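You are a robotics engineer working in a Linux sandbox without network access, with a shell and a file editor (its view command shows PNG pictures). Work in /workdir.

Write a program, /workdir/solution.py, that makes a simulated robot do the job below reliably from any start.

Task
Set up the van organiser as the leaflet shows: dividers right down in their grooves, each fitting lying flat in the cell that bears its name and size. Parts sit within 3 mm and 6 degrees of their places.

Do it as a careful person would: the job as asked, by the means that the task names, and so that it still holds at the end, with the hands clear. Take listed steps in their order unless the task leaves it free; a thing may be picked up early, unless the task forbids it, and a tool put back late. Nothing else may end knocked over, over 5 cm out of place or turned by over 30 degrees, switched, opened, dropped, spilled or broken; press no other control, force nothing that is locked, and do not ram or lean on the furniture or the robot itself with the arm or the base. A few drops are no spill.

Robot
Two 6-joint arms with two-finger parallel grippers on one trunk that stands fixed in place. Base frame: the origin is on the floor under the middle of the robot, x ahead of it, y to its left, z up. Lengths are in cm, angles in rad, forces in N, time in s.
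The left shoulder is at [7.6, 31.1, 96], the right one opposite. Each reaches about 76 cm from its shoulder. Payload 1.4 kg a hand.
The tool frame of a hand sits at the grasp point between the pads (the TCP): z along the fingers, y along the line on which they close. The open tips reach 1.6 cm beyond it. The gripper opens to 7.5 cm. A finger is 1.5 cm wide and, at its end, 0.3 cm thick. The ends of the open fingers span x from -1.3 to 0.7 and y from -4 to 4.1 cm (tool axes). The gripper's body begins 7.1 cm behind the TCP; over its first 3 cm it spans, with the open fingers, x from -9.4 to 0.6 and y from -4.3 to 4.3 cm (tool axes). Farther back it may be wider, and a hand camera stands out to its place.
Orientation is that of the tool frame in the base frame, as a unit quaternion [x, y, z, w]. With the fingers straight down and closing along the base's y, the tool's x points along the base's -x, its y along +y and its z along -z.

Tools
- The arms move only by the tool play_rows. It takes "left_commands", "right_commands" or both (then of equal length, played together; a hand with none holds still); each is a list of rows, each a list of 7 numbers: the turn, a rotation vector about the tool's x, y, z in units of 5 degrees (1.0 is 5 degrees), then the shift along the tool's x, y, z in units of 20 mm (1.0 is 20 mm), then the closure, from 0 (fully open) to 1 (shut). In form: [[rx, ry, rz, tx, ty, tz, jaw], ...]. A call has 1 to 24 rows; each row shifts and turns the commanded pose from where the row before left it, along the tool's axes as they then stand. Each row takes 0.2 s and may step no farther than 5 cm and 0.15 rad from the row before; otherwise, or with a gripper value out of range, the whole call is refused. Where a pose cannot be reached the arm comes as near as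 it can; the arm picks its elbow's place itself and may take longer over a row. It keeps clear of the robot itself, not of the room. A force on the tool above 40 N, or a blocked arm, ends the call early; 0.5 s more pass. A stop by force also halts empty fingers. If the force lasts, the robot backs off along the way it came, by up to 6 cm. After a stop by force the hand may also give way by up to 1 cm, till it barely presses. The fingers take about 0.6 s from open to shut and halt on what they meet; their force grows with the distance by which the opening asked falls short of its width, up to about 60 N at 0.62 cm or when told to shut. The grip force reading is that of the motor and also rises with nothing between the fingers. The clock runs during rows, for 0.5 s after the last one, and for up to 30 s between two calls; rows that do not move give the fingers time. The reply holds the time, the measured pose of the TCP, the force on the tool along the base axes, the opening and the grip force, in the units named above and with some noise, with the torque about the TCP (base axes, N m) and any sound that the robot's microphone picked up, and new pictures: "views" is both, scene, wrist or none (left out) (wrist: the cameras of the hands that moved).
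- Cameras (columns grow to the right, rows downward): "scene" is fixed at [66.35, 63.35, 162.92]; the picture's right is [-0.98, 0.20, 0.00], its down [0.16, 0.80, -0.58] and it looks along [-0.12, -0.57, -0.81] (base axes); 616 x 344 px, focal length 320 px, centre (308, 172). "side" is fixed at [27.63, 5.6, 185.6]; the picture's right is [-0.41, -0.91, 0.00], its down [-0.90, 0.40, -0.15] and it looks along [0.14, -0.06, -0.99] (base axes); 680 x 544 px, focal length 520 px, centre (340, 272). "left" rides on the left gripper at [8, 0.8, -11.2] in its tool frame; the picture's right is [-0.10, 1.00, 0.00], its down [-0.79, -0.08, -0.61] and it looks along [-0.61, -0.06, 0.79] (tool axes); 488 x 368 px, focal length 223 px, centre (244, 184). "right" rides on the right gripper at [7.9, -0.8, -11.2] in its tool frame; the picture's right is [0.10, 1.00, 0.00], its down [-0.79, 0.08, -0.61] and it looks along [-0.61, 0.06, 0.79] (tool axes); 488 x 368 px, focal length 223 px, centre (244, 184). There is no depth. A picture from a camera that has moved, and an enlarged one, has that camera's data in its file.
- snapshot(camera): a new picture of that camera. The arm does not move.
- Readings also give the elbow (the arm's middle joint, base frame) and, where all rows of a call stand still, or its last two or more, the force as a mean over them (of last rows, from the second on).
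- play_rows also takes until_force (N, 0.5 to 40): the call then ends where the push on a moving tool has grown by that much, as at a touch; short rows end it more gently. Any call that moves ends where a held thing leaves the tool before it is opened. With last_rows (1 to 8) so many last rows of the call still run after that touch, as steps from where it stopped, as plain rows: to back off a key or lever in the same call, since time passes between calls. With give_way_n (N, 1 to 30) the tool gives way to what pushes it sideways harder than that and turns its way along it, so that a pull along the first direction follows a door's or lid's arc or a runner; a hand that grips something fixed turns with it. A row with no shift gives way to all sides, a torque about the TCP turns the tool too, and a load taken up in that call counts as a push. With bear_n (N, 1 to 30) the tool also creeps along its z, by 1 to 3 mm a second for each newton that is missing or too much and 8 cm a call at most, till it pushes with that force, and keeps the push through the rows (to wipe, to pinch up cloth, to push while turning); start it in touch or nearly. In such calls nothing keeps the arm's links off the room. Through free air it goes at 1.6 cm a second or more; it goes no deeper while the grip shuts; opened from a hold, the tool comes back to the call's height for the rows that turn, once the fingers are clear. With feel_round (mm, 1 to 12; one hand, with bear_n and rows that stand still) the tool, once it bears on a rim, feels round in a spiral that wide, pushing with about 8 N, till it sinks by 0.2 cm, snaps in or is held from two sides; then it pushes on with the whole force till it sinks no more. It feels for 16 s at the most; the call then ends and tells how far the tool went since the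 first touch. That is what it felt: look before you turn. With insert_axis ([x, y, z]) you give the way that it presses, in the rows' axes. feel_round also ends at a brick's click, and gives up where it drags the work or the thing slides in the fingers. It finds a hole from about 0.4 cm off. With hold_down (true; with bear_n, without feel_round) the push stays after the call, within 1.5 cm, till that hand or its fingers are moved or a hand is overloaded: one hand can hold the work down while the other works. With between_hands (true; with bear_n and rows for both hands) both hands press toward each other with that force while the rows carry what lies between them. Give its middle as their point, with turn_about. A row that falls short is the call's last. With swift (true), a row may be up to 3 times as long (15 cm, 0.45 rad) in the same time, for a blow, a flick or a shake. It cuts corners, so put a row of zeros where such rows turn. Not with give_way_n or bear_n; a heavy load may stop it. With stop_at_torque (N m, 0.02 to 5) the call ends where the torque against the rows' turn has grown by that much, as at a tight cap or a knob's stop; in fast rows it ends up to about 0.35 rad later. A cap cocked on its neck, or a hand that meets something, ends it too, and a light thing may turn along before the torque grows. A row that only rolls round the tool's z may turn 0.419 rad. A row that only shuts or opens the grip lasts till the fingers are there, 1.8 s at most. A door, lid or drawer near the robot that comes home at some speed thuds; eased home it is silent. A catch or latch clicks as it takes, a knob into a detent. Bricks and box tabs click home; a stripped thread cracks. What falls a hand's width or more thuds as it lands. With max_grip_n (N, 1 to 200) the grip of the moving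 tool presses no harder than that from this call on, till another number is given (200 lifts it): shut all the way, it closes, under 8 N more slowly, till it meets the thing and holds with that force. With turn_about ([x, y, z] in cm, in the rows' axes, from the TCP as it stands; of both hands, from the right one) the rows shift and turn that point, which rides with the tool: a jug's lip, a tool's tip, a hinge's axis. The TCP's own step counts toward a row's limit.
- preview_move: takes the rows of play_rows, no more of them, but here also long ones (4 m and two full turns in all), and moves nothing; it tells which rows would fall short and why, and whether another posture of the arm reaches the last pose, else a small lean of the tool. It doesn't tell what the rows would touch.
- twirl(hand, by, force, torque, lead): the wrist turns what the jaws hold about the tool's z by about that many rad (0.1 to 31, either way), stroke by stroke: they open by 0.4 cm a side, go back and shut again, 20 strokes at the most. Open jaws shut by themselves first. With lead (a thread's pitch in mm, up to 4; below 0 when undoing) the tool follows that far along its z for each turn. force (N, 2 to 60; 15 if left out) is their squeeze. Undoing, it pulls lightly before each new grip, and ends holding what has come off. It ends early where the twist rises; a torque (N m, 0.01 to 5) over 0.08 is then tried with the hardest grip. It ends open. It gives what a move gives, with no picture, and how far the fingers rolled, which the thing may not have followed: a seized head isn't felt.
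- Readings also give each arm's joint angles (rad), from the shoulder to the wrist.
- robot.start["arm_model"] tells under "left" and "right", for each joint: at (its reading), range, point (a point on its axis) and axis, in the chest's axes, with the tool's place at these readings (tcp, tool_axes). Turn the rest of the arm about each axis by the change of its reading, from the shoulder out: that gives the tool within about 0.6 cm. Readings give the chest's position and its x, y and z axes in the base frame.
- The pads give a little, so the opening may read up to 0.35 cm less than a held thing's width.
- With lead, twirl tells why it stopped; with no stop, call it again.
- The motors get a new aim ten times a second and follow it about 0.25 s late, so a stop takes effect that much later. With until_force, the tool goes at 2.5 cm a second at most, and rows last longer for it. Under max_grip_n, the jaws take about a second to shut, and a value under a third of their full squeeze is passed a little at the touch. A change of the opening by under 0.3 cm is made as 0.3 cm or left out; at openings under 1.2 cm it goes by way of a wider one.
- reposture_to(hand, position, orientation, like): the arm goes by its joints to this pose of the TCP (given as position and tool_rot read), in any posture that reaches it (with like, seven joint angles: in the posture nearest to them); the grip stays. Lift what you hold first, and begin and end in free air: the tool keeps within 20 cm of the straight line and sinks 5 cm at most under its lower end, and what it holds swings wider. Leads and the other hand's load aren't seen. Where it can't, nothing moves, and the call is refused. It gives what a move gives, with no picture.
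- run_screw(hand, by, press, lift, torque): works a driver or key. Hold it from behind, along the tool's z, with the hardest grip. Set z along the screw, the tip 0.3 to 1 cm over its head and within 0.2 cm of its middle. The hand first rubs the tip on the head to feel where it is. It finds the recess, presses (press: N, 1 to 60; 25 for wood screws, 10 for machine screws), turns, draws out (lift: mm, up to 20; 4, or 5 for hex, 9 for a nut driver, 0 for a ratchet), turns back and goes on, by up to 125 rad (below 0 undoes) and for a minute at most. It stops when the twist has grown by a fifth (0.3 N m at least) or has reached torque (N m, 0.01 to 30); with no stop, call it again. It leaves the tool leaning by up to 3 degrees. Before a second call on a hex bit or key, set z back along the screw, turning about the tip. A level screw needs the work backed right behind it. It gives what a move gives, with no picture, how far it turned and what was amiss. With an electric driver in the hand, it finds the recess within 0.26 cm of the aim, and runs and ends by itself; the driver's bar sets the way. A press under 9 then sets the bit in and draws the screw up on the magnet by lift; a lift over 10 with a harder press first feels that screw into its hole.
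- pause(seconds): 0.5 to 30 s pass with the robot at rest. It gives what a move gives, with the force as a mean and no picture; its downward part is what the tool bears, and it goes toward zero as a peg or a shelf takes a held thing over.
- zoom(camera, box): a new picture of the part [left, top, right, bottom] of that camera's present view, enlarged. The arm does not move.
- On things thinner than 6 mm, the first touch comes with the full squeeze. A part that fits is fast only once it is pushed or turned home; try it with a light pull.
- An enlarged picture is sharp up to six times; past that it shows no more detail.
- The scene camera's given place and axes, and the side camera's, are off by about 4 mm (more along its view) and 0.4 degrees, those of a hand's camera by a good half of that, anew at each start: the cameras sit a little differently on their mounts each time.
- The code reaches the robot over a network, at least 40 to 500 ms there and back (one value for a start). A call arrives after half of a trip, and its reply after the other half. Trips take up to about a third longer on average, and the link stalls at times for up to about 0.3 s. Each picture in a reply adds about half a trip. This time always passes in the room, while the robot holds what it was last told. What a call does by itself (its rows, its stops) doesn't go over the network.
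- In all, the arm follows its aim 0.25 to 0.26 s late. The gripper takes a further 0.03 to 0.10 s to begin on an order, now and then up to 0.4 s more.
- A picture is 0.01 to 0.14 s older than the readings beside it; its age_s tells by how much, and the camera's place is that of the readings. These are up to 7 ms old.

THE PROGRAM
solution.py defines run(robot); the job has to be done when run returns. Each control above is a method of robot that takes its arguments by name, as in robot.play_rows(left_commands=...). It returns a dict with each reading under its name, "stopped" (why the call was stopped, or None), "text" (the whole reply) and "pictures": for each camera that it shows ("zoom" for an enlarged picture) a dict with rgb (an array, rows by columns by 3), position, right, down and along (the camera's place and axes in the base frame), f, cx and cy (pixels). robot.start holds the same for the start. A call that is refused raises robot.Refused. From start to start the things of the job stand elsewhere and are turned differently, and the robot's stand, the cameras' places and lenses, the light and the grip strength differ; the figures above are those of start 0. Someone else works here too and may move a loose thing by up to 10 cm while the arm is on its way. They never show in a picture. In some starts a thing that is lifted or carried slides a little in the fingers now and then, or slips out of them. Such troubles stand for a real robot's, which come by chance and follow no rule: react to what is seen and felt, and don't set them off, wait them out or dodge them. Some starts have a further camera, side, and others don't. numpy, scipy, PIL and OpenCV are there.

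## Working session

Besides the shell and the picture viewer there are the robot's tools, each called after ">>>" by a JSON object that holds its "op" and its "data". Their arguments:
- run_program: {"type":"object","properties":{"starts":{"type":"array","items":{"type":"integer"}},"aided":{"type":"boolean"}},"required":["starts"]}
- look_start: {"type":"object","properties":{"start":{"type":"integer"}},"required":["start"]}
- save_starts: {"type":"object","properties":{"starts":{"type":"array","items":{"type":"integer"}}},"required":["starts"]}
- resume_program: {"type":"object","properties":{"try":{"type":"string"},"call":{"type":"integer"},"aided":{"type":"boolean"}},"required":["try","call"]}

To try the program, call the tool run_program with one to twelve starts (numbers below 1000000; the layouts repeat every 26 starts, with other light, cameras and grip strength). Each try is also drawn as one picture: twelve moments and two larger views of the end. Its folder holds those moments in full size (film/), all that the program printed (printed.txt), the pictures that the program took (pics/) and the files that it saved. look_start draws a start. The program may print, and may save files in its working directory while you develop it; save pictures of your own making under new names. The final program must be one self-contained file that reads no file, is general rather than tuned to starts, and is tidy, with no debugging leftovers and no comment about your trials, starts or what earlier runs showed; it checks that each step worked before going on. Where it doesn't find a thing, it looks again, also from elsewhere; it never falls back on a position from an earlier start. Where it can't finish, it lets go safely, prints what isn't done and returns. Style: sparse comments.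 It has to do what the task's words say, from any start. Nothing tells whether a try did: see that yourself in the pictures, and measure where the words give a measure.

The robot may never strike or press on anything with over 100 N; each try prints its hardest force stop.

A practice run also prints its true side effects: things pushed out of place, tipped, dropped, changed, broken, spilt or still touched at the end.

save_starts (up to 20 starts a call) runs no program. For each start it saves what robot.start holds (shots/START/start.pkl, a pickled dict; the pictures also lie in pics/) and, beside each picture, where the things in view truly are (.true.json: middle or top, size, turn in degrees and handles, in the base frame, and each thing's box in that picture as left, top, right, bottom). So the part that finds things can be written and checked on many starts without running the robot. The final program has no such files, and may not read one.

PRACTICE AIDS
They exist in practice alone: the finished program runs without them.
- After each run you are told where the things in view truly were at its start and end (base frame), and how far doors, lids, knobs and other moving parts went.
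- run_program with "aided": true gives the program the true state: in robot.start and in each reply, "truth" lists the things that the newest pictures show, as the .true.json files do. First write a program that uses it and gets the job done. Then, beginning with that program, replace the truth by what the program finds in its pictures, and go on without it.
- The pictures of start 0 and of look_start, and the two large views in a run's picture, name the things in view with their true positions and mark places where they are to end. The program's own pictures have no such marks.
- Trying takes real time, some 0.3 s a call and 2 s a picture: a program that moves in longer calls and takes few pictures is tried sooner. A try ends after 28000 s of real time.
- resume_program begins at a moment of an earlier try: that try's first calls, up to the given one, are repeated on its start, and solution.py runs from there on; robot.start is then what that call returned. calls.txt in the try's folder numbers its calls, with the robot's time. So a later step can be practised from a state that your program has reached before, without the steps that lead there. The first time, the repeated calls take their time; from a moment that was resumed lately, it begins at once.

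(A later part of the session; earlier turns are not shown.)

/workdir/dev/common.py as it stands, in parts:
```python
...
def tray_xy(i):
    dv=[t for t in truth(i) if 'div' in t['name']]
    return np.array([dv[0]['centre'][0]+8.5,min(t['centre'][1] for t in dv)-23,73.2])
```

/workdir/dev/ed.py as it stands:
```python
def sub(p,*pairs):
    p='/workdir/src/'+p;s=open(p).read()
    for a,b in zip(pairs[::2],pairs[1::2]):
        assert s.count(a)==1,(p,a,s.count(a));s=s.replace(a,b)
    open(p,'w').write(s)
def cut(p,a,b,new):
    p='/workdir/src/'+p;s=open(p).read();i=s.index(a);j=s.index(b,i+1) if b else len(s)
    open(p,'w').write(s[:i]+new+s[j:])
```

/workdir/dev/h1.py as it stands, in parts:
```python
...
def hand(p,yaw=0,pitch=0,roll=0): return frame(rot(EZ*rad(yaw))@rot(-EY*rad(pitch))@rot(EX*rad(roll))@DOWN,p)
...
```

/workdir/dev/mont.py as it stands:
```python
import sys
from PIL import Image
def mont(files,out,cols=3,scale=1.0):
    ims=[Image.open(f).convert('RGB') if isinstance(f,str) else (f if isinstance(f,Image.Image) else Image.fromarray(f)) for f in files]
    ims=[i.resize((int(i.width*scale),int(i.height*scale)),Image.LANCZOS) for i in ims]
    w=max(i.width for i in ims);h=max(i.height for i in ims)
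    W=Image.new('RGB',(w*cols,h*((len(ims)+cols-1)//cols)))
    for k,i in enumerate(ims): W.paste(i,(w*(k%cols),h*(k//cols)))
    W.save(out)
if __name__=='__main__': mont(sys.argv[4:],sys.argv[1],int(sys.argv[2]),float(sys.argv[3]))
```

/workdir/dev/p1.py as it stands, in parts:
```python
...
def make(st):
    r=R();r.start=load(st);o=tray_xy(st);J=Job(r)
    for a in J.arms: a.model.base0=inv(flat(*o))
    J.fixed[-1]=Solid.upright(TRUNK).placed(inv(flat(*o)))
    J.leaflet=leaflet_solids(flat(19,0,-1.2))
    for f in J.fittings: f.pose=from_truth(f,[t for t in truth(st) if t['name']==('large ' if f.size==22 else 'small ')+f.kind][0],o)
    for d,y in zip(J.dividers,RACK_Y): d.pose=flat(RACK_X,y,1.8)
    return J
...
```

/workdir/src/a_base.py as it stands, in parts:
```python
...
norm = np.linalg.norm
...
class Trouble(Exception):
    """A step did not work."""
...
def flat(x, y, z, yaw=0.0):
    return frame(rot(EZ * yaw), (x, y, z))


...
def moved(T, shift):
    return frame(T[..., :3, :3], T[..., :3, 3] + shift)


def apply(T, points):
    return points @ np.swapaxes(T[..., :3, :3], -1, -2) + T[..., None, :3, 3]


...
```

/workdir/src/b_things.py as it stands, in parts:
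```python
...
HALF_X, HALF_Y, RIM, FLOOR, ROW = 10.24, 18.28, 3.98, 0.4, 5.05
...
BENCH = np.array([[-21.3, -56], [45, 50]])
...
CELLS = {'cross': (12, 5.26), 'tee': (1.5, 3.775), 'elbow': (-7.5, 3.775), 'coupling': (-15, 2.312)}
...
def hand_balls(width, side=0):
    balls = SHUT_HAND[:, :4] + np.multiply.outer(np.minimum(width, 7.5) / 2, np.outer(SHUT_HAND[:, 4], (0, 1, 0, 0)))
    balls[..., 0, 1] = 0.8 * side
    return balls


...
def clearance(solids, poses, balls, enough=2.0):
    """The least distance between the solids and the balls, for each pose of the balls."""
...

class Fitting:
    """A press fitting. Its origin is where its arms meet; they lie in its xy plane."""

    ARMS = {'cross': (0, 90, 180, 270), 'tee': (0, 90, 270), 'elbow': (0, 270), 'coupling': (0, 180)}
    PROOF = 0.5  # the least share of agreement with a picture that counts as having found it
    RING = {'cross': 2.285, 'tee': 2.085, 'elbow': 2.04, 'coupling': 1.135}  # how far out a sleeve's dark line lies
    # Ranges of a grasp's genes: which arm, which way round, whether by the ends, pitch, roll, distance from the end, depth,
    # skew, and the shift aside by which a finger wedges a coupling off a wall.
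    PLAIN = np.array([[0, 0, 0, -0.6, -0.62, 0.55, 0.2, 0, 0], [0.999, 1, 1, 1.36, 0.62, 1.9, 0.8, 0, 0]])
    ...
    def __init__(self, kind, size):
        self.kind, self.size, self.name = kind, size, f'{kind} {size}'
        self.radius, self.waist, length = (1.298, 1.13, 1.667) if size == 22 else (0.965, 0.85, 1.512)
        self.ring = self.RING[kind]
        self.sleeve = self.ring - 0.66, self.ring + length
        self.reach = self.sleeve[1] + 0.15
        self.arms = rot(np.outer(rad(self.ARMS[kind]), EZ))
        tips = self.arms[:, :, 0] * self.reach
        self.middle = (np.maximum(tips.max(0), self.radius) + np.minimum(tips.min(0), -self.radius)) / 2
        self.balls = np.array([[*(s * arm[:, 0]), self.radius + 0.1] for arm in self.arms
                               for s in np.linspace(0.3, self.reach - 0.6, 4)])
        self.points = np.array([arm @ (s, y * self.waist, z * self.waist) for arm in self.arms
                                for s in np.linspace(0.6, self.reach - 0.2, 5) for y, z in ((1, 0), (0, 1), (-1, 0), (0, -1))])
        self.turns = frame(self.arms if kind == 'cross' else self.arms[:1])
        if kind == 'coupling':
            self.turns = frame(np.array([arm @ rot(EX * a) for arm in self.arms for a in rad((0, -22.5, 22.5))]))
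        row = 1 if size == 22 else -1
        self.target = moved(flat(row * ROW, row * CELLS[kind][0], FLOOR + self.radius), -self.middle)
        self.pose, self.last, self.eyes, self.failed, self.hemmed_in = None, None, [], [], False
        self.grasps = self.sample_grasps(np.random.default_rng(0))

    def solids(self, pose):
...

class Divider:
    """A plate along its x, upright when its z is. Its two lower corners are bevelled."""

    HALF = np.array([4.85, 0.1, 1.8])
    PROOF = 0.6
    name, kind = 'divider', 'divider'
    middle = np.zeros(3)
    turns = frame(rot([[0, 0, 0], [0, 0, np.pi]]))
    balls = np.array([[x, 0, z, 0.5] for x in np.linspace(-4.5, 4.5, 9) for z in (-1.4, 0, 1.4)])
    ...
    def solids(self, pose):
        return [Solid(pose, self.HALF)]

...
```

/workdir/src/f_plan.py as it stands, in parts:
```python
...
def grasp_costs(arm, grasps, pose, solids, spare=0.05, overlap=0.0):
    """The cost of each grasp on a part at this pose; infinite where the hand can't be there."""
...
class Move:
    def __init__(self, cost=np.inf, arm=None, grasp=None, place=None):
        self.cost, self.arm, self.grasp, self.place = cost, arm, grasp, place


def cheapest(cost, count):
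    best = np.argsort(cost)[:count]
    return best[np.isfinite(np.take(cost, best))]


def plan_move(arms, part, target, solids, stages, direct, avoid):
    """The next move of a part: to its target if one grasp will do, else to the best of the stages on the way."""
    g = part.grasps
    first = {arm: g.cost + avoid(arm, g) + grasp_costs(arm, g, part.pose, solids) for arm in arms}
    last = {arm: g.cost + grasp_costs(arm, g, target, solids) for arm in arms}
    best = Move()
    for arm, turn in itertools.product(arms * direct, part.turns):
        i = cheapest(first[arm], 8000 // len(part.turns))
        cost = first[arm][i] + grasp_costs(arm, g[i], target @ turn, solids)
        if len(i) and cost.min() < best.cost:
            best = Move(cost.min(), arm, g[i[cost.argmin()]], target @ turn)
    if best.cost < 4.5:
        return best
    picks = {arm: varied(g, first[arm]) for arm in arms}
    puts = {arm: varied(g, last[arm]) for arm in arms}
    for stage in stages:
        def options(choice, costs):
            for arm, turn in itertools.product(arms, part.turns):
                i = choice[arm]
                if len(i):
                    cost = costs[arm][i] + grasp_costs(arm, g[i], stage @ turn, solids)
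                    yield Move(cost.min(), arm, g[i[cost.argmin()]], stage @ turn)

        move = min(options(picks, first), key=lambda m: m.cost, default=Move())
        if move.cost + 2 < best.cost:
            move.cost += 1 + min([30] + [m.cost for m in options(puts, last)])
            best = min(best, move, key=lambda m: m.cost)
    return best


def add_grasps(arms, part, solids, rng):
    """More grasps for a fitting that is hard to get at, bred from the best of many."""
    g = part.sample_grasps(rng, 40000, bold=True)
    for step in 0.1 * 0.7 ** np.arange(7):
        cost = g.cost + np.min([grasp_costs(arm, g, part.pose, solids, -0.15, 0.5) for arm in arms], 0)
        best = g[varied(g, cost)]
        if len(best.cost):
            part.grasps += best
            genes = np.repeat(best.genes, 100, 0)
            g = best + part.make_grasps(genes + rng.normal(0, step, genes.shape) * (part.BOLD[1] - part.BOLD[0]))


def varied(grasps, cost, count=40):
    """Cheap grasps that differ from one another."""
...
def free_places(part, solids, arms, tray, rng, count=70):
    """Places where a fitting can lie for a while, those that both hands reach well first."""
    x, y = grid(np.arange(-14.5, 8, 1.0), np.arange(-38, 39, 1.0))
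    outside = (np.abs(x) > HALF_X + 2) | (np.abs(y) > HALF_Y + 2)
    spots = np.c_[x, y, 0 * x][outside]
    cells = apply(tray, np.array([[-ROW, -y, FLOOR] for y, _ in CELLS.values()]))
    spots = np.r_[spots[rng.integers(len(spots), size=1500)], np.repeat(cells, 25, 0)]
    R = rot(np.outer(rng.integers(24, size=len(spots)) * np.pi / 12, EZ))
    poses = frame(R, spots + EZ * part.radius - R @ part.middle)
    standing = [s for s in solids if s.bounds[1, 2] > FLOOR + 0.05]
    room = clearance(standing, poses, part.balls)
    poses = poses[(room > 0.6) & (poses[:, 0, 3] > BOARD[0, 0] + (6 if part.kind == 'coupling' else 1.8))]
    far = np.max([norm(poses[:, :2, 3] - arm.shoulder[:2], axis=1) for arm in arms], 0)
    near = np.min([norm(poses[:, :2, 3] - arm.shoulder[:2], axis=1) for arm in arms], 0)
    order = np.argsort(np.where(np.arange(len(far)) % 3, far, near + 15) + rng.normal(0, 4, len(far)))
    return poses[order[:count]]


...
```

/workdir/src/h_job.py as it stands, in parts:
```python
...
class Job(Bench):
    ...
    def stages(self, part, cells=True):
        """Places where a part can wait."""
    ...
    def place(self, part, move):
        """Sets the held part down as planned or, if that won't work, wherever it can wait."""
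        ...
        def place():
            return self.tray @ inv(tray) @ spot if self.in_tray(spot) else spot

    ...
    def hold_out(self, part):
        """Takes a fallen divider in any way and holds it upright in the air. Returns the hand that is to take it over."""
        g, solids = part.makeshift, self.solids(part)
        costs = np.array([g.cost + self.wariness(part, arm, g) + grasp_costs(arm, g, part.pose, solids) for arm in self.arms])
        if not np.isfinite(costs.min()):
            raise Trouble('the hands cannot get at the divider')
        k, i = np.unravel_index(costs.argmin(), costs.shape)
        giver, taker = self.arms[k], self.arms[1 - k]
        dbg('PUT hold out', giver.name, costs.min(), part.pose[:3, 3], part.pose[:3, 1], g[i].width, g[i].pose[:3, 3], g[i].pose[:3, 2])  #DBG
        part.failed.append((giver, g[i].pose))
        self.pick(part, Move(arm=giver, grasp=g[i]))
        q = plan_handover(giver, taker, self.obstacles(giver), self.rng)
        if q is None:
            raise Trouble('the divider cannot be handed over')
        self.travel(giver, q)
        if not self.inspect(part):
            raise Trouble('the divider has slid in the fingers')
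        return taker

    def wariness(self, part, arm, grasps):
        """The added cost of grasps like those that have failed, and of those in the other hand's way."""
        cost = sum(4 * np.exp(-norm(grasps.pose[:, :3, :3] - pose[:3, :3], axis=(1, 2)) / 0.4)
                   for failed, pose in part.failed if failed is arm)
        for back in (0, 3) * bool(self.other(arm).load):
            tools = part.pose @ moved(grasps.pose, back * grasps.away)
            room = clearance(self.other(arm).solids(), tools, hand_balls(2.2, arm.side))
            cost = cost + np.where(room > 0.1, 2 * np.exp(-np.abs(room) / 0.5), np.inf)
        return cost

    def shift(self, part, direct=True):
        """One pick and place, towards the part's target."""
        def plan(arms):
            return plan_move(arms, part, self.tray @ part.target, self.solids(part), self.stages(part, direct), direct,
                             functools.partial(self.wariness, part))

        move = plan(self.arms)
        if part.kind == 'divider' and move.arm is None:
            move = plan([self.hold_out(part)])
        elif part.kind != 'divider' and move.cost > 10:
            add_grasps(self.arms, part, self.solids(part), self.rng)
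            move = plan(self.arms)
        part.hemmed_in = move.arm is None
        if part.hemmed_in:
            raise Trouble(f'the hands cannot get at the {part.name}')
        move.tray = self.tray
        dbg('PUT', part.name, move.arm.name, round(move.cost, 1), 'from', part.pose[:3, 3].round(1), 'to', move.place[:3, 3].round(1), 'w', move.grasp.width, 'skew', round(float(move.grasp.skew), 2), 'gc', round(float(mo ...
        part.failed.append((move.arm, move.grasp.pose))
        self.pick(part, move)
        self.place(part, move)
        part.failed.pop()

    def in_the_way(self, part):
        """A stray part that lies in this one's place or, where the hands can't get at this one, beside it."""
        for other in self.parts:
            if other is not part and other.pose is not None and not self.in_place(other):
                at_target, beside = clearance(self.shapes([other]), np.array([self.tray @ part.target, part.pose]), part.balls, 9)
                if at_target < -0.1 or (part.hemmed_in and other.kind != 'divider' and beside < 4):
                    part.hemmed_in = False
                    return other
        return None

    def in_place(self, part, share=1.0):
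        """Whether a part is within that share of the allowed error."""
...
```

```bash
cd /workdir/runs/028_start111 && python3 - <<'E'
import re,glob,sys
sys.path.insert(0,'/workdir/dev')
from mont import mont
z=[int(l.split()[0]) for l in open('calls.txt') if 'zoom' in l]
zp=sorted(glob.glob('pics/*_zoom.png'),key=lambda f:int(f[5:].split('_')[0]))
print(len(z),len(zp))
allp=sorted(glob.glob('pics/*.png'),key=lambda f:int(f[5:].split('_')[0]))
k=z.index(735);sel=[]
for j in range(k-4,k+1):
    i=allp.index(zp[j]);sel+= [allp[i-1],allp[i]];print(z[j],zp[j])
sel+=allp[i+1:i+3]
print(sel)
mont(sel,'/workdir/view/a.png',4,.75)
E
```

```text
358 358
707 pics/766_zoom.png
710 pics/769_zoom.png
724 pics/783_zoom.png
729 pics/788_zoom.png
735 pics/794_zoom.png
['pics/765_left.png', 'pics/766_zoom.png', 'pics/768_left.png', 'pics/769_zoom.png', 'pics/782_left.png', 'pics/783_zoom.png', 'pics/787_right.png', 'pics/788_zoom.png', 'pics/793_right.png', 'pics/794_zoom.png', 'pics/810_left.png', 'pics/813_left.png']
```

View /workdir/view/a.png

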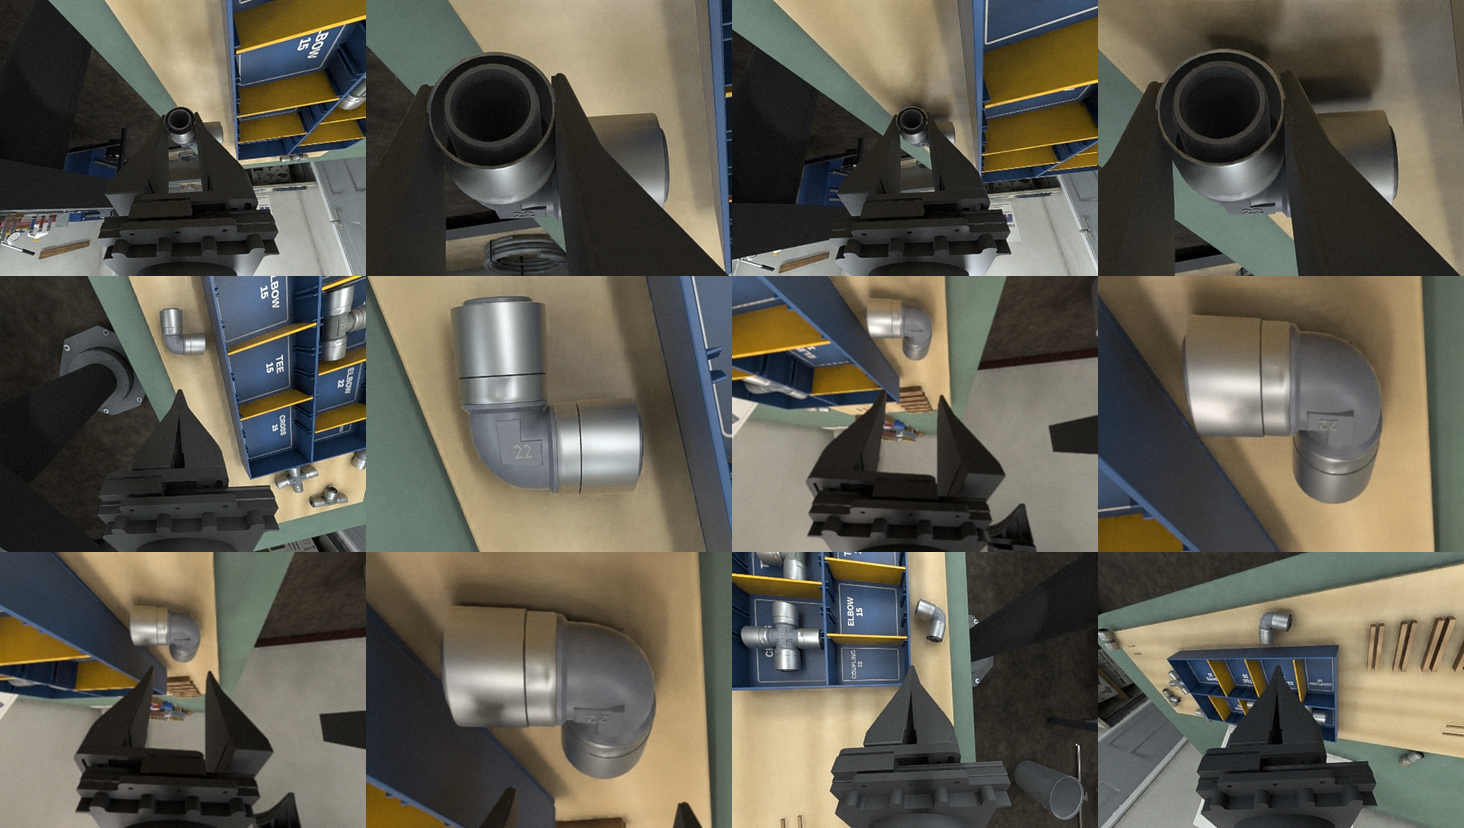

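```bash
cd /workdir && cat > dev/zs.py <<'E'
import re,glob,sys,os
sys.path.insert(0,'/workdir/dev')
from mont import mont
from PIL import Image,ImageDraw
os.chdir('/workdir/runs/'+sys.argv[1]);t0,t1=float(sys.argv[2]),float(sys.argv[3]);which=sys.argv[4]
z=[(int(l.split()[0]),float(l.split()[1])) for l in open('calls.txt') if 'zoom' in l]
key=lambda f:int(f[5:].split('_')[0])
zp=sorted(glob.glob('pics/*_zoom.png'),key=key);allp=sorted(glob.glob('pics/*.png'),key=key);sel=[]
for (n,t),f in zip(z,zp):
    if t0<=t<=t1:
        w=allp[allp.index(f)-1]
        for g in [w]*('w' in which)+[f]*('z' in which):
            im=Image.open(g).convert('RGB').resize((244,184));ImageDraw.Draw(im).text((2,2),f'{n} {t:.0f}s {w[5:-4]}',fill=(255,0,255));sel.append(im)
print(len(sel));mont(sel[:42],'/workdir/view/a.png',7,1)
E
python3 dev/zs.py 028_start111 1456 1900 w
```

```text
41
```

View /workdir/view/a.png

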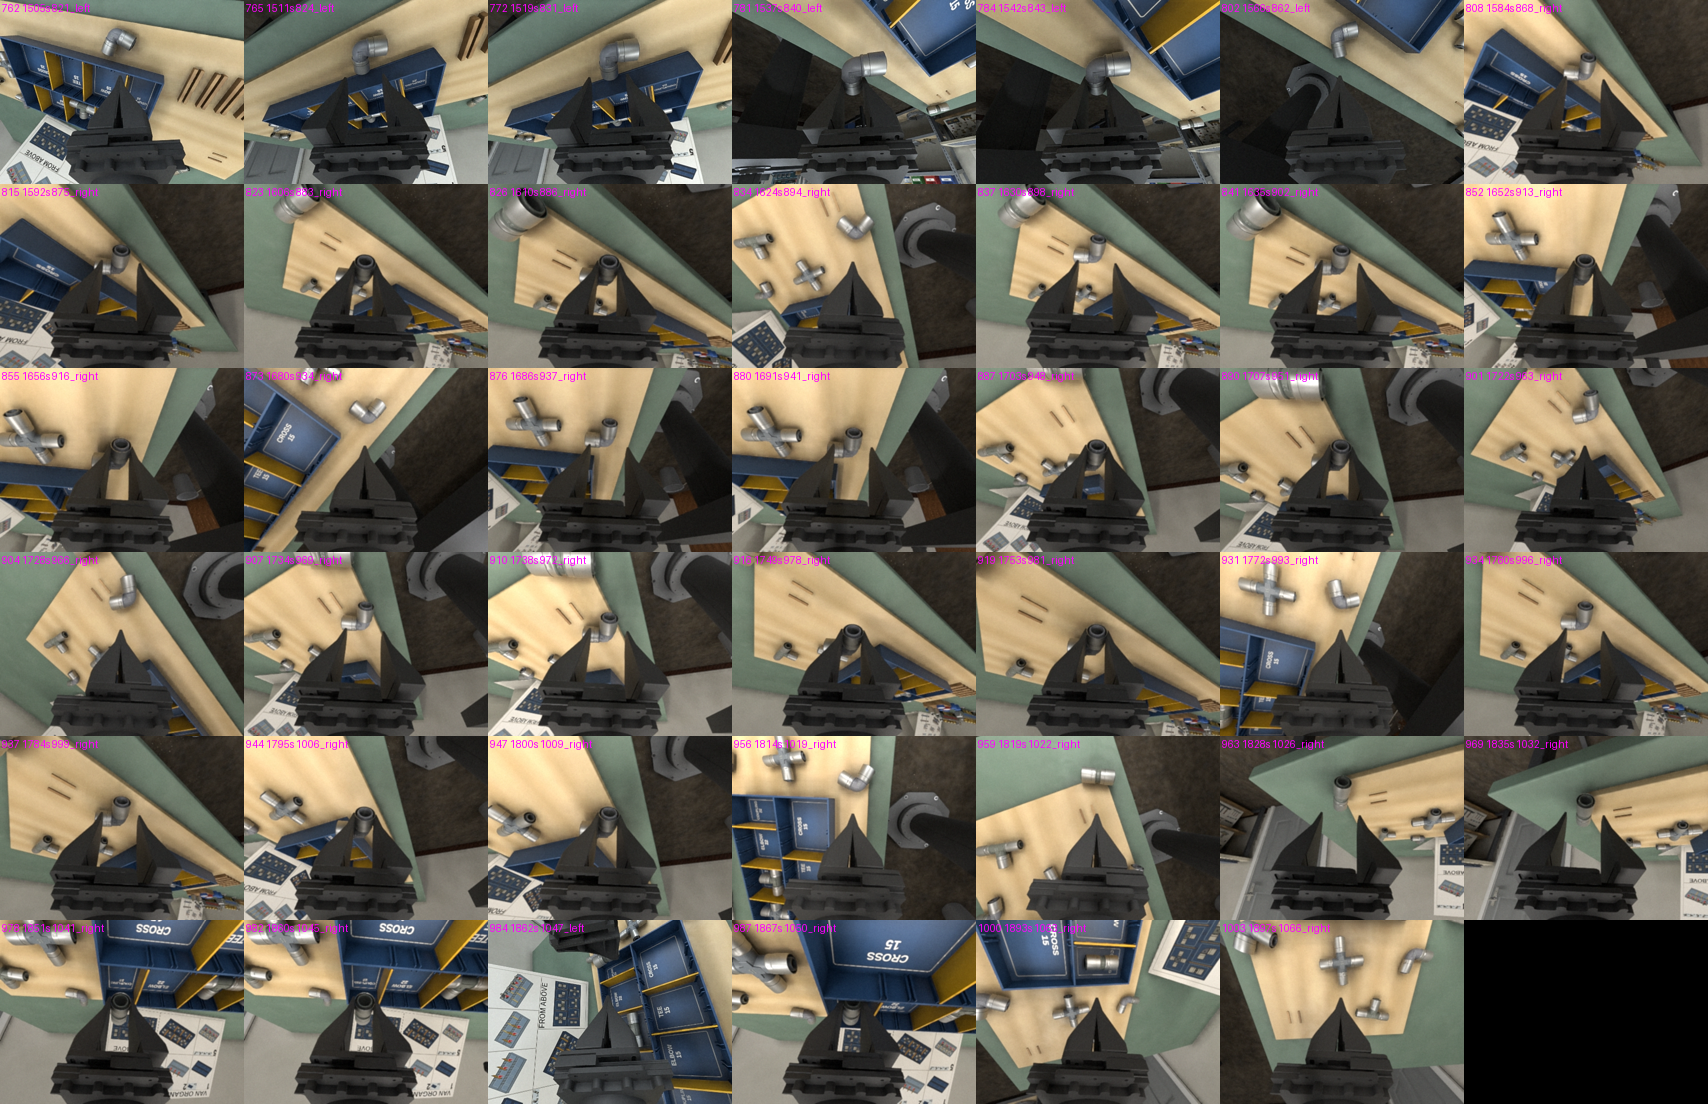

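```bash
cd /workdir && python3 dev/zs.py 028_start111 3800 4000 wz; sed -n 2050,2070p runs/028_start111/calls.txt | tr '\n' ';'
```

```text
18
2050 3863.6 s zoom;2051 3868.0 s play_rows;2052 3868.9 s play_rows;2053 3869.5 s zoom;2054 3871.9 s play_rows;2055 3872.9 s play_rows;2056 3873.9 s play_rows;2057 3874.9 s play_rows;2058 3875.4 s zoom;2059 3877.8 s play_rows;2060 3878.8 s play_rows;2061 3879.8 s play_rows;2062 3880.8 s play_rows;2063 3881.9 s play_rows;2064 3883.3 s play_rows;2065 3886.1 s play_rows;2066 3887.2 s reposture_to;2067 3888.6 s play_rows;2068 3893.6 s play_rows;2069 3894.6 s play_rows;2070 3898.1 s play_rows;
```

View /workdir/view/a.png

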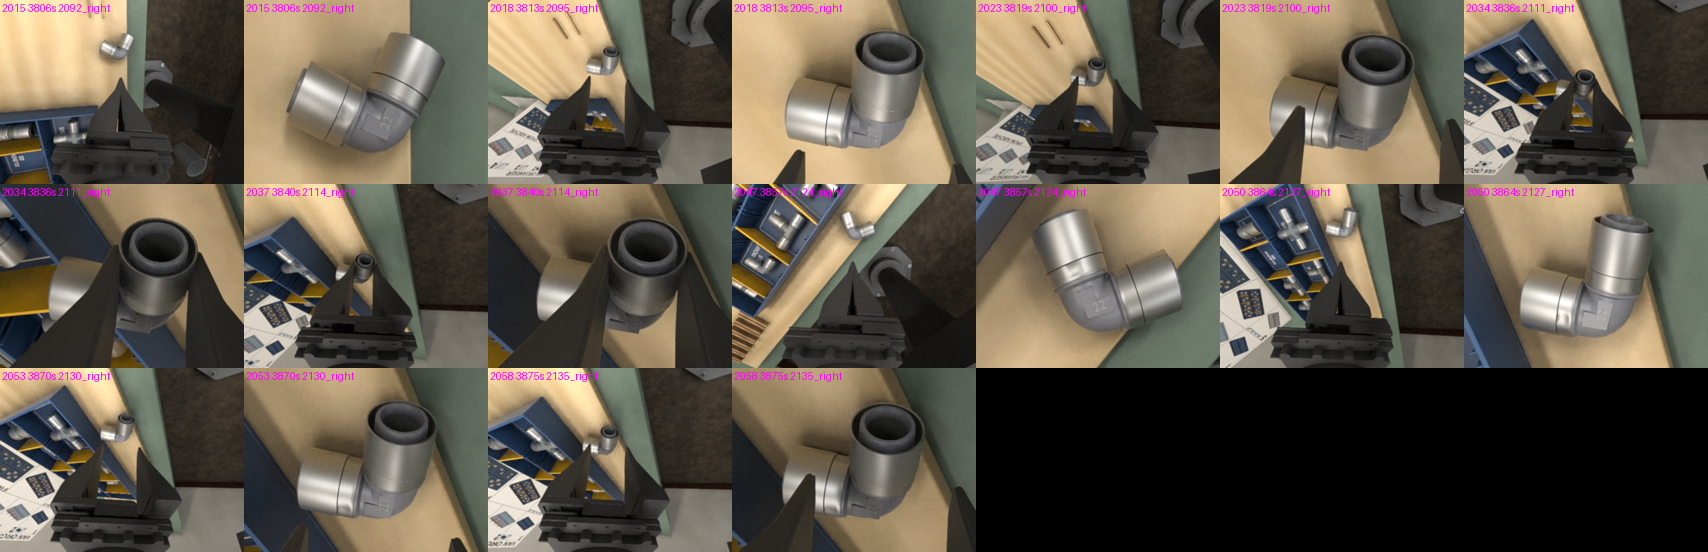

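```bash
cd /workdir/dev && cat p2.py && python3 - <<'E'
from ed import *
cut('f_plan.py','def plan_move(','def add_grasps','''def wariness(part, arm, grasps):
    """The grasps' own cost, raised for those like any that has failed."""
    return grasps.cost + sum(4 * np.exp(-norm(grasps.pose[:, :3, :3] - pose[:3, :3], axis=(1, 2)) / 0.4)
                             for failed, pose in part.failed if failed is arm)


def beside_other_hand(part, arm, other):
    """The cost of each grasp for the room that it leaves to a hand that holds the part out."""
    g, cost = part.grasps, 0
    for back in (0, 3) * bool(other.load):
        room = clearance(other.solids(), part.pose @ moved(g.pose, back * g.away), hand_balls(2.2, arm.side))
        cost = cost + np.where(room > 0.1, 2 * np.exp(-np.abs(room) / 0.5), np.inf)
    return cost


def near_edge(part, poses):
    """About 1 for a part so near the bench's edge that it might go over if it fell."""
    return np.exp((BENCH[0, 0] + 7 - apply(poses, part.middle[None])[..., 0, 0]) / 2.5)


def plan_move(arms, part, target, solids, stages, direct):
    """The next move of a part: to its target if one grasp will do, else to the best of the stages on the way."""
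    g, first, last = part.grasps, {}, {}
    for arm, other in itertools.permutations(arms):
        pick = np.inf if arm.load else beside_other_hand(part, arm, other) + grasp_costs(arm, g, part.pose, solids)
        first[arm], last[arm] = (wariness(part, arm, g) + cost for cost in (pick, grasp_costs(arm, g, target, solids)))
    best = Move()
    for arm, turn in itertools.product(arms * direct, part.turns):
        i = cheapest(first[arm], 8000 // len(part.turns))
        cost = first[arm][i] + grasp_costs(arm, g[i], target @ turn, solids)
        if len(i) and cost.min() < best.cost:
            best = Move(cost.min(), arm, g[i[cost.argmin()]], target @ turn)
    picks = {arm: varied(g, first[arm]) for arm in arms}
    puts = {arm: varied(g, last[arm]) for arm in arms}
    if best.cost < 4.5 or (direct and not any(map(len, puts.values()))):
        return best
    for stage in stages:
        def options(choice, costs):
            for arm, turn in itertools.product(arms, part.turns):
                i = choice[arm]
                if len(i):
                    cost = costs[arm][i] + grasp_costs(arm, g[i], stage @ turn, solids)
                    yield Move(cost.min(), arm, g[i[cost.argmin()]], stage @ turn, True)

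        move = min(options(picks, first), key=lambda m: m.cost, default=Move())
        move.cost += 1 + 2.5 * part.detours + 2 * near_edge(part, stage)
        if move.cost + 1 < best.cost:
            move.cost += min([30] + [m.cost for m in options(puts, last)])
            best = min(best, move, key=lambda m: m.cost)
    return best


''')
sub('f_plan.py','''    def __init__(self, cost=np.inf, arm=None, grasp=None, place=None):
        self.cost, self.arm, self.grasp, self.place = cost, arm, grasp, place
''','''    def __init__(self, cost=np.inf, arm=None, grasp=None, place=None, detour=False):
        self.cost, self.arm, self.grasp, self.place, self.detour = cost, arm, grasp, place, detour
''',
'''    order = np.argsort(np.where(np.arange(len(far)) % 3, far, near + 15) + rng.normal(0, 4, len(far)))
    return poses[order[:count]]''','''    cost = np.where(np.arange(len(far)) % 3, far, near + 15) + 6 * near_edge(part, poses) + rng.normal(0, 4, len(far))
    return poses[cheapest(cost, count)]''')
cut('h_job.py','    def wariness(self','    def shift(self','')
sub('h_job.py','''        """Takes a fallen divider in any way and holds it upright in the air. Returns the hand that is to take it over."""''','''        """Takes a fallen divider in any way and holds it upright in the air for the other hand."""''',
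'np.array([g.cost + self.wariness(part, arm, g) + grasp_costs','np.array([wariness(part, arm, g) + grasp_costs',
'''            raise Trouble('the divider has slid in the fingers')
        return taker
''','''            raise Trouble('the divider has slid in the fingers')
''',
'''        def plan(arms):
            return plan_move(arms, part, self.tray @ part.target, self.solids(part), self.stages(part, direct), direct,
                             functools.partial(self.wariness, part))

        move = plan(self.arms)
        if part.kind == 'divider' and move.arm is None:
            move = plan([self.hold_out(part)])
        elif part.kind != 'divider' and move.cost > 10:
            add_grasps(self.arms, part, self.solids(part), self.rng)
            move = plan(self.arms)
''','''        def plan():
            return plan_move(self.arms, part, self.tray @ part.target, self.solids(part), self.stages(part, direct), direct)

        move = plan()
        if part.kind == 'divider' and move.arm is None and abs(part.pose[2, 2]) < 0.97:
            self.hold_out(part)
            move = plan()
        elif part.kind != 'divider' and move.cost > 10:
            add_grasps(self.arms, part, self.solids(part), self.rng)
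            move = plan()
''',
'''        part.failed.pop()
''','''        part.failed.pop()
        part.detours = move.detour * (part.detours + 1)
''',
'''        """A stray part that lies in this one's place or, where the hands can't get at this one, beside it."""''','''        """A stray part that lies in this one's place or, where the hands have no room, beside it or its place."""''',
'''other.kind != 'divider' and beside < 4)''','''other.kind != 'divider' and min(at_target, beside) < 4)''')
sub('b_things.py','''        self.target = moved(flat(row * ROW, row * CELLS[kind][0], FLOOR + self.radius), -self.middle)
        self.pose, self.last, self.eyes, self.failed, self.hemmed_in = None, None, [], [], False
''','''        super().__init__(moved(flat(row * ROW, row * CELLS[kind][0], FLOOR + self.radius), -self.middle))
''','class Fitting:','''class Part:
    """What is known of a part, and what has been tried with it."""

    def __init__(self, target):
        self.target, self.pose = target, None
        self.last = None  # where it was before it went missing
        self.eyes = []  # from where it has been looked at
        self.failed = []  # hands and grasps that did not work
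        self.detours = 0  # how often in a row it was set down short of its target
        self.hemmed_in = False


class Fitting(Part):''','class Divider:','class Divider(Part):',
'''        self.pose, self.last, self.eyes, self.failed, self.hemmed_in = None, None, [], [], False
        self.target = target
''','''        super().__init__(target)
''')
E
```

```text
from p1 import *
for st in map(int,sys.argv[1:]):
    J=make(st);out=[];t0=time.time()
    for d in J.dividers: d.pose=d.target
    for p in J.fittings:
        w=p.name[:2]+p.name[-2:-1]+':'
        for n in range(4):
            m=plan_move(J.arms,p,p.target,J.solids(p),J.stages(p),True,lambda a,g:0)
            if m.arm is None: w+='FAIL';break
            w+=m.arm.name[0].upper()+'%.0f'%m.cost;p.pose=m.place
            if J.in_place(p): break
        p.pose=p.target;out.append(w)
    print(st,tray_xy(st)[:2].round(),' '.join(out),round(time.time()-t0),flush=True)
```

```bash
cd /workdir/dev && cat > p2.py <<'E'
from p1 import *
for st in map(int,sys.argv[1:]):
    J=make(st);out=[];t0=time.time()
    for p in J.parts:
        w=p.name[:2]+p.name[-2:-1]+':'
        for n in range(4):
            m=plan_move(J.arms,p,p.target,J.solids(p),J.stages(p),True)
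            if m.arm is None: w+='FAIL';break
            w+=m.arm.name[0].upper()+'%.0f'%m.cost;p.pose=m.place;p.detours+=1
            if J.in_place(p): break
            w+='(%.0f,%.0f)'%tuple(apply(p.pose,p.middle[None])[0,:2])
        p.pose=p.target;out.append(w.replace('die:',''))
    print(st,tray_xy(st)[:2].round(),' '.join(out),round(time.time()-t0),flush=True)
E
(python3 p2.py 0 1 2 3 4 5 6 7 8 9 10 11 12 > /tmp/a.txt 2>&1 &  python3 p2.py 13 14 15 16 17 18 19 20 21 22 23 24 25 > /tmp/b.txt 2>&1; wait); cat /tmp/a.txt /tmp/b.txt
```

```text
0 [56.  7.] L2 L1 L0 L0 L0 L0 cr2:L4 te2:L4 el2:L9(-12,-21)R5 co2:R3 cr1:R2 te1:R7(-4,-28)R3 el1:R7(-12,-9)L2 co1:L8(-10,-22)L3 9
1 [56. -3.] L2(-5,9)R1 L3 L1 L1 L0 L0 cr2:L7(0,33)L3 te2:R4 el2:L10(-14,-9)R3 co2:R2 cr1:R2 te1:R3 el1:R4 co1:L2 6
2 [56. -3.] L2(-5,9)R1 L3 L1 L1 L0 L0 cr2:L7(0,36)L3 te2:R7(-6,-32)R4 el2:L7(-12,-23)R3 co2:R3 cr1:R2 te1:R6(-4,-29)R2 el1:R9(-12,-31)R3 co1:L5 8
3 [51.  2.] L2 L1 L0 L0 L0 L0 cr2:R9 te2:R5(-5,-12)L2 el2:L5(-5,-2)R2 co2:R2 cr1:R2 te1:R7(-2,-31)R2 el1:R7(-8,-28)R3 co1:L2 10
4 [56. -3.] L2(-5,9)R1 L3 L1 L1 L0 L0 cr2:L9(0,38)L3 te2:R7(-6,-37)R4 el2:L9(-5,-2)R3 co2:R2 cr1:R2 te1:R3 el1:R12(-12,-7)L2 co1:L3 8
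5 [56.  2.] L2(-5,6)R1 L1 L1 L1 L0 L0 cr2:L6(2,24)L2 te2:L3 el2:L7(-5,-2)R4 co2:R2 cr1:R2 te1:R6(-4,-36)R2 el1:R8(-2,-34)R3 co1:L5 8
6 [46.  7.] L1 L0 L0 L0 L0 L0 cr2:L2 te2:R3 el2:L4(-5,-12)R2 co2:R2 cr1:R2 te1:R2 el1:R3 co1:L4 6
7 [56.  2.] L2(-5,6)R1 L1 L1 L1 L0 L0 cr2:L5(0,25)L2 te2:L6(-0,38)L3 el2:L8(-5,8)R5 co2:R2 cr1:R2 te1:R5 el1:R5 co1:L9(-2,30)L3 10
8 [ 51. -13.] R0 R1 L1 R3 L1 L0 cr2:R2 te2:R2 el2:L6(-14,16)R2 co2:R2 cr1:R2 te1:R3 el1:R7(-4,-24)R2 co1:L7 7
9 [56. -3.] L2(-5,9)R1 L3 L1 L1 L0 L0 cr2:R11(-14,-19)L7 te2:R4 el2:L7(-5,-2)R3 co2:R2 cr1:R2 te1:R8(-4,-36)R2 el1:R6(-4,-23)R3 co1:L3 10
10 [46. -3.] R2 L1 L0 L0 L0 L0 cr2:R2 te2:R2 el2:L4 co2:R1 cr1:R2 te1:R2 el1:R3 co1:L3 5
11 [46. -3.] R2 L1 L0 L0 L0 L0 cr2:L4 te2:R2 el2:L4(-5,-2)R1 co2:R2 cr1:R2 te1:R5(-4,-38)R2 el1:R2 co1:L4 7
12 [ 51. -13.] R0 R1 L1 R3 L1 L0 cr2:R2 te2:R2 el2:L4(-5,8)R1 co2:R2 cr1:R2 te1:R3 el1:R2 co1:L5 5
13 [56.  2.] L2(-5,6)R1 L1 L1 L1 L0 L0 cr2:L6(0,25)L2 te2:R6(-5,-12)L3 el2:L7(-5,-2)R4 co2:R2 cr1:R2 te1:R3 el1:FAIL co1:L2 7
14 [51.  7.] L1 L0 L0 L0 L0 L0 cr2:L1 te2:R4(-5,-12)L2 el2:L5(-5,-12)R2 co2:R2 cr1:R2 te1:R3 el1:R6(-5,8)L2 co1:L5 8
15 [46.  2.] L1 L0 L0 L0 L0 L0 cr2:L2 te2:R4(0,-29)R2 el2:L5(-5,-2)R1 co2:R1 cr1:R2 te1:R2 el1:R3 co1:L2 7
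16 [ 51. -13.] R0 R1 L1 R3 L1 L0 cr2:R2 te2:R2 el2:L11(-14,-14)R1 co2:R2 cr1:R2 te1:FAIL el1:R3 co1:L5 5
17 [51. -8.] R1 R2 L1 L1 L0 L0 cr2:R3 te2:R2 el2:L5(-5,7)R2 co2:R1 cr1:R2 te1:R3 el1:R7(-4,-26)R2 co1:L4 6
18 [46. -8.] R1 L1 L0 L1 L0 L0 cr2:R4 te2:R3 el2:L4(-5,8)R1 co2:R1 cr1:R2 te1:R2 el1:R4 co1:L2 6
19 [51.  2.] L2 L1 L0 L0 L0 L0 cr2:L3 te2:R3 el2:L6(-12,-21)R2 co2:R2 cr1:R2 te1:R3 el1:R6(-4,-31)R2 co1:L7 7
20 [46. -8.] R1 L1 L0 L1 L0 L0 cr2:R2 te2:R2 el2:L4(-5,8)R1 co2:R2 cr1:R2 te1:R2 el1:R2 co1:L2 6
21 [56.  2.] L2(-5,6)R1 L1 L1 L1 L0 L0 cr2:L2 te2:R8(-14,-9)L3 el2:L9(-14,-18)R4 co2:R2 cr1:R2 te1:R3 el1:R14(-12,2)L2 co1:L4 6
22 [56.  7.] L2 L1 L0 L0 L0 L0 cr2:R10(-14,-30)L4 te2:R9(-5,-12)L3 el2:L8(2,32)L5 co2:R3 cr1:R2 te1:FAIL el1:R5 co1:L4 7
23 [ 56. -13.] R1 R1 R3 L2(-5,9)R0 L1 L0 cr2:R5 te2:R3 el2:L9(-14,6)R3 co2:R2 cr1:R2 te1:R6(-8,-24)R2 el1:R9(-8,-25)R2 co1:L3 8
24 [56. -8.] R1 L2(-5,9)R1 L1 L2 L1 L0 cr2:L3 te2:R3 el2:L8(-5,-2)R3 co2:R2 cr1:R2 te1:R6(-6,-27)R2 el1:R7(-4,-35)R2 co1:L8(-2,36)L2 7
25 [56. -8.] R1 L2(-5,9)R1 L1 L2 L1 L0 cr2:R7 te2:R6(-2,-35)R3 el2:L8(-14,10)R3 co2:R2 cr1:R2 te1:R6(-6,-29)R2 el1:R13(-6,-26)R2 co1:L4 8
```

```bash
cd /workdir && ls && ls src dev && wc -l src/*.py solution.py && ls runs | tail -20
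```

```text
dev
pics
runs
shots
solution.py
src
start0
view
dev:
__pycache__
aik.py
ba.py
build.py
cal.pkl
cal1.py
cal2.pkl
cal2.py
cal3.py
common.py
data.py
ed.py
ex.py
h1.py
inject_off.py
kin.py
log.txt
m1.py
m2.py
mont.py
ns.py
p1.py
p2.py
p3.py
p4.py
p5.py
p6.py
p7.py
prof.py
q1.py
q2.py
q3.py
q4.py
r1.py
r2.py
r3.py
r4.py
rig.py
s1.py
t1.py
t10.py
t11.py
t2.py
t3.py
t4.py
t5.py
t6.py
t7.py
t8.py
t9.py
trayfit0.py
u1.py
u2.py
vis0.py
wrap.py
zs.py

src:
__pycache__
a_base.py
b_things.py
c_arm.py
d_view.py
dbgtool.py
e_find.py
f_plan.py
g_look.py
h_job.py
   149 src/a_base.py
   334 src/b_things.py
   256 src/c_arm.py
   283 src/d_view.py
    17 src/dbgtool.py
   336 src/e_find.py
   182 src/f_plan.py
   273 src/g_look.py
   350 src/h_job.py
  2101 solution.py
  4281 total
027_start41
027_start42
027_start43
027_start44
027_start45
027_start46
027_start50
027_start65
028_start104
028_start105
028_start111
028_start112
028_start114
028_start117
028_start120
028_start125
028_start126
028_start127
028_start128
028_start129
```

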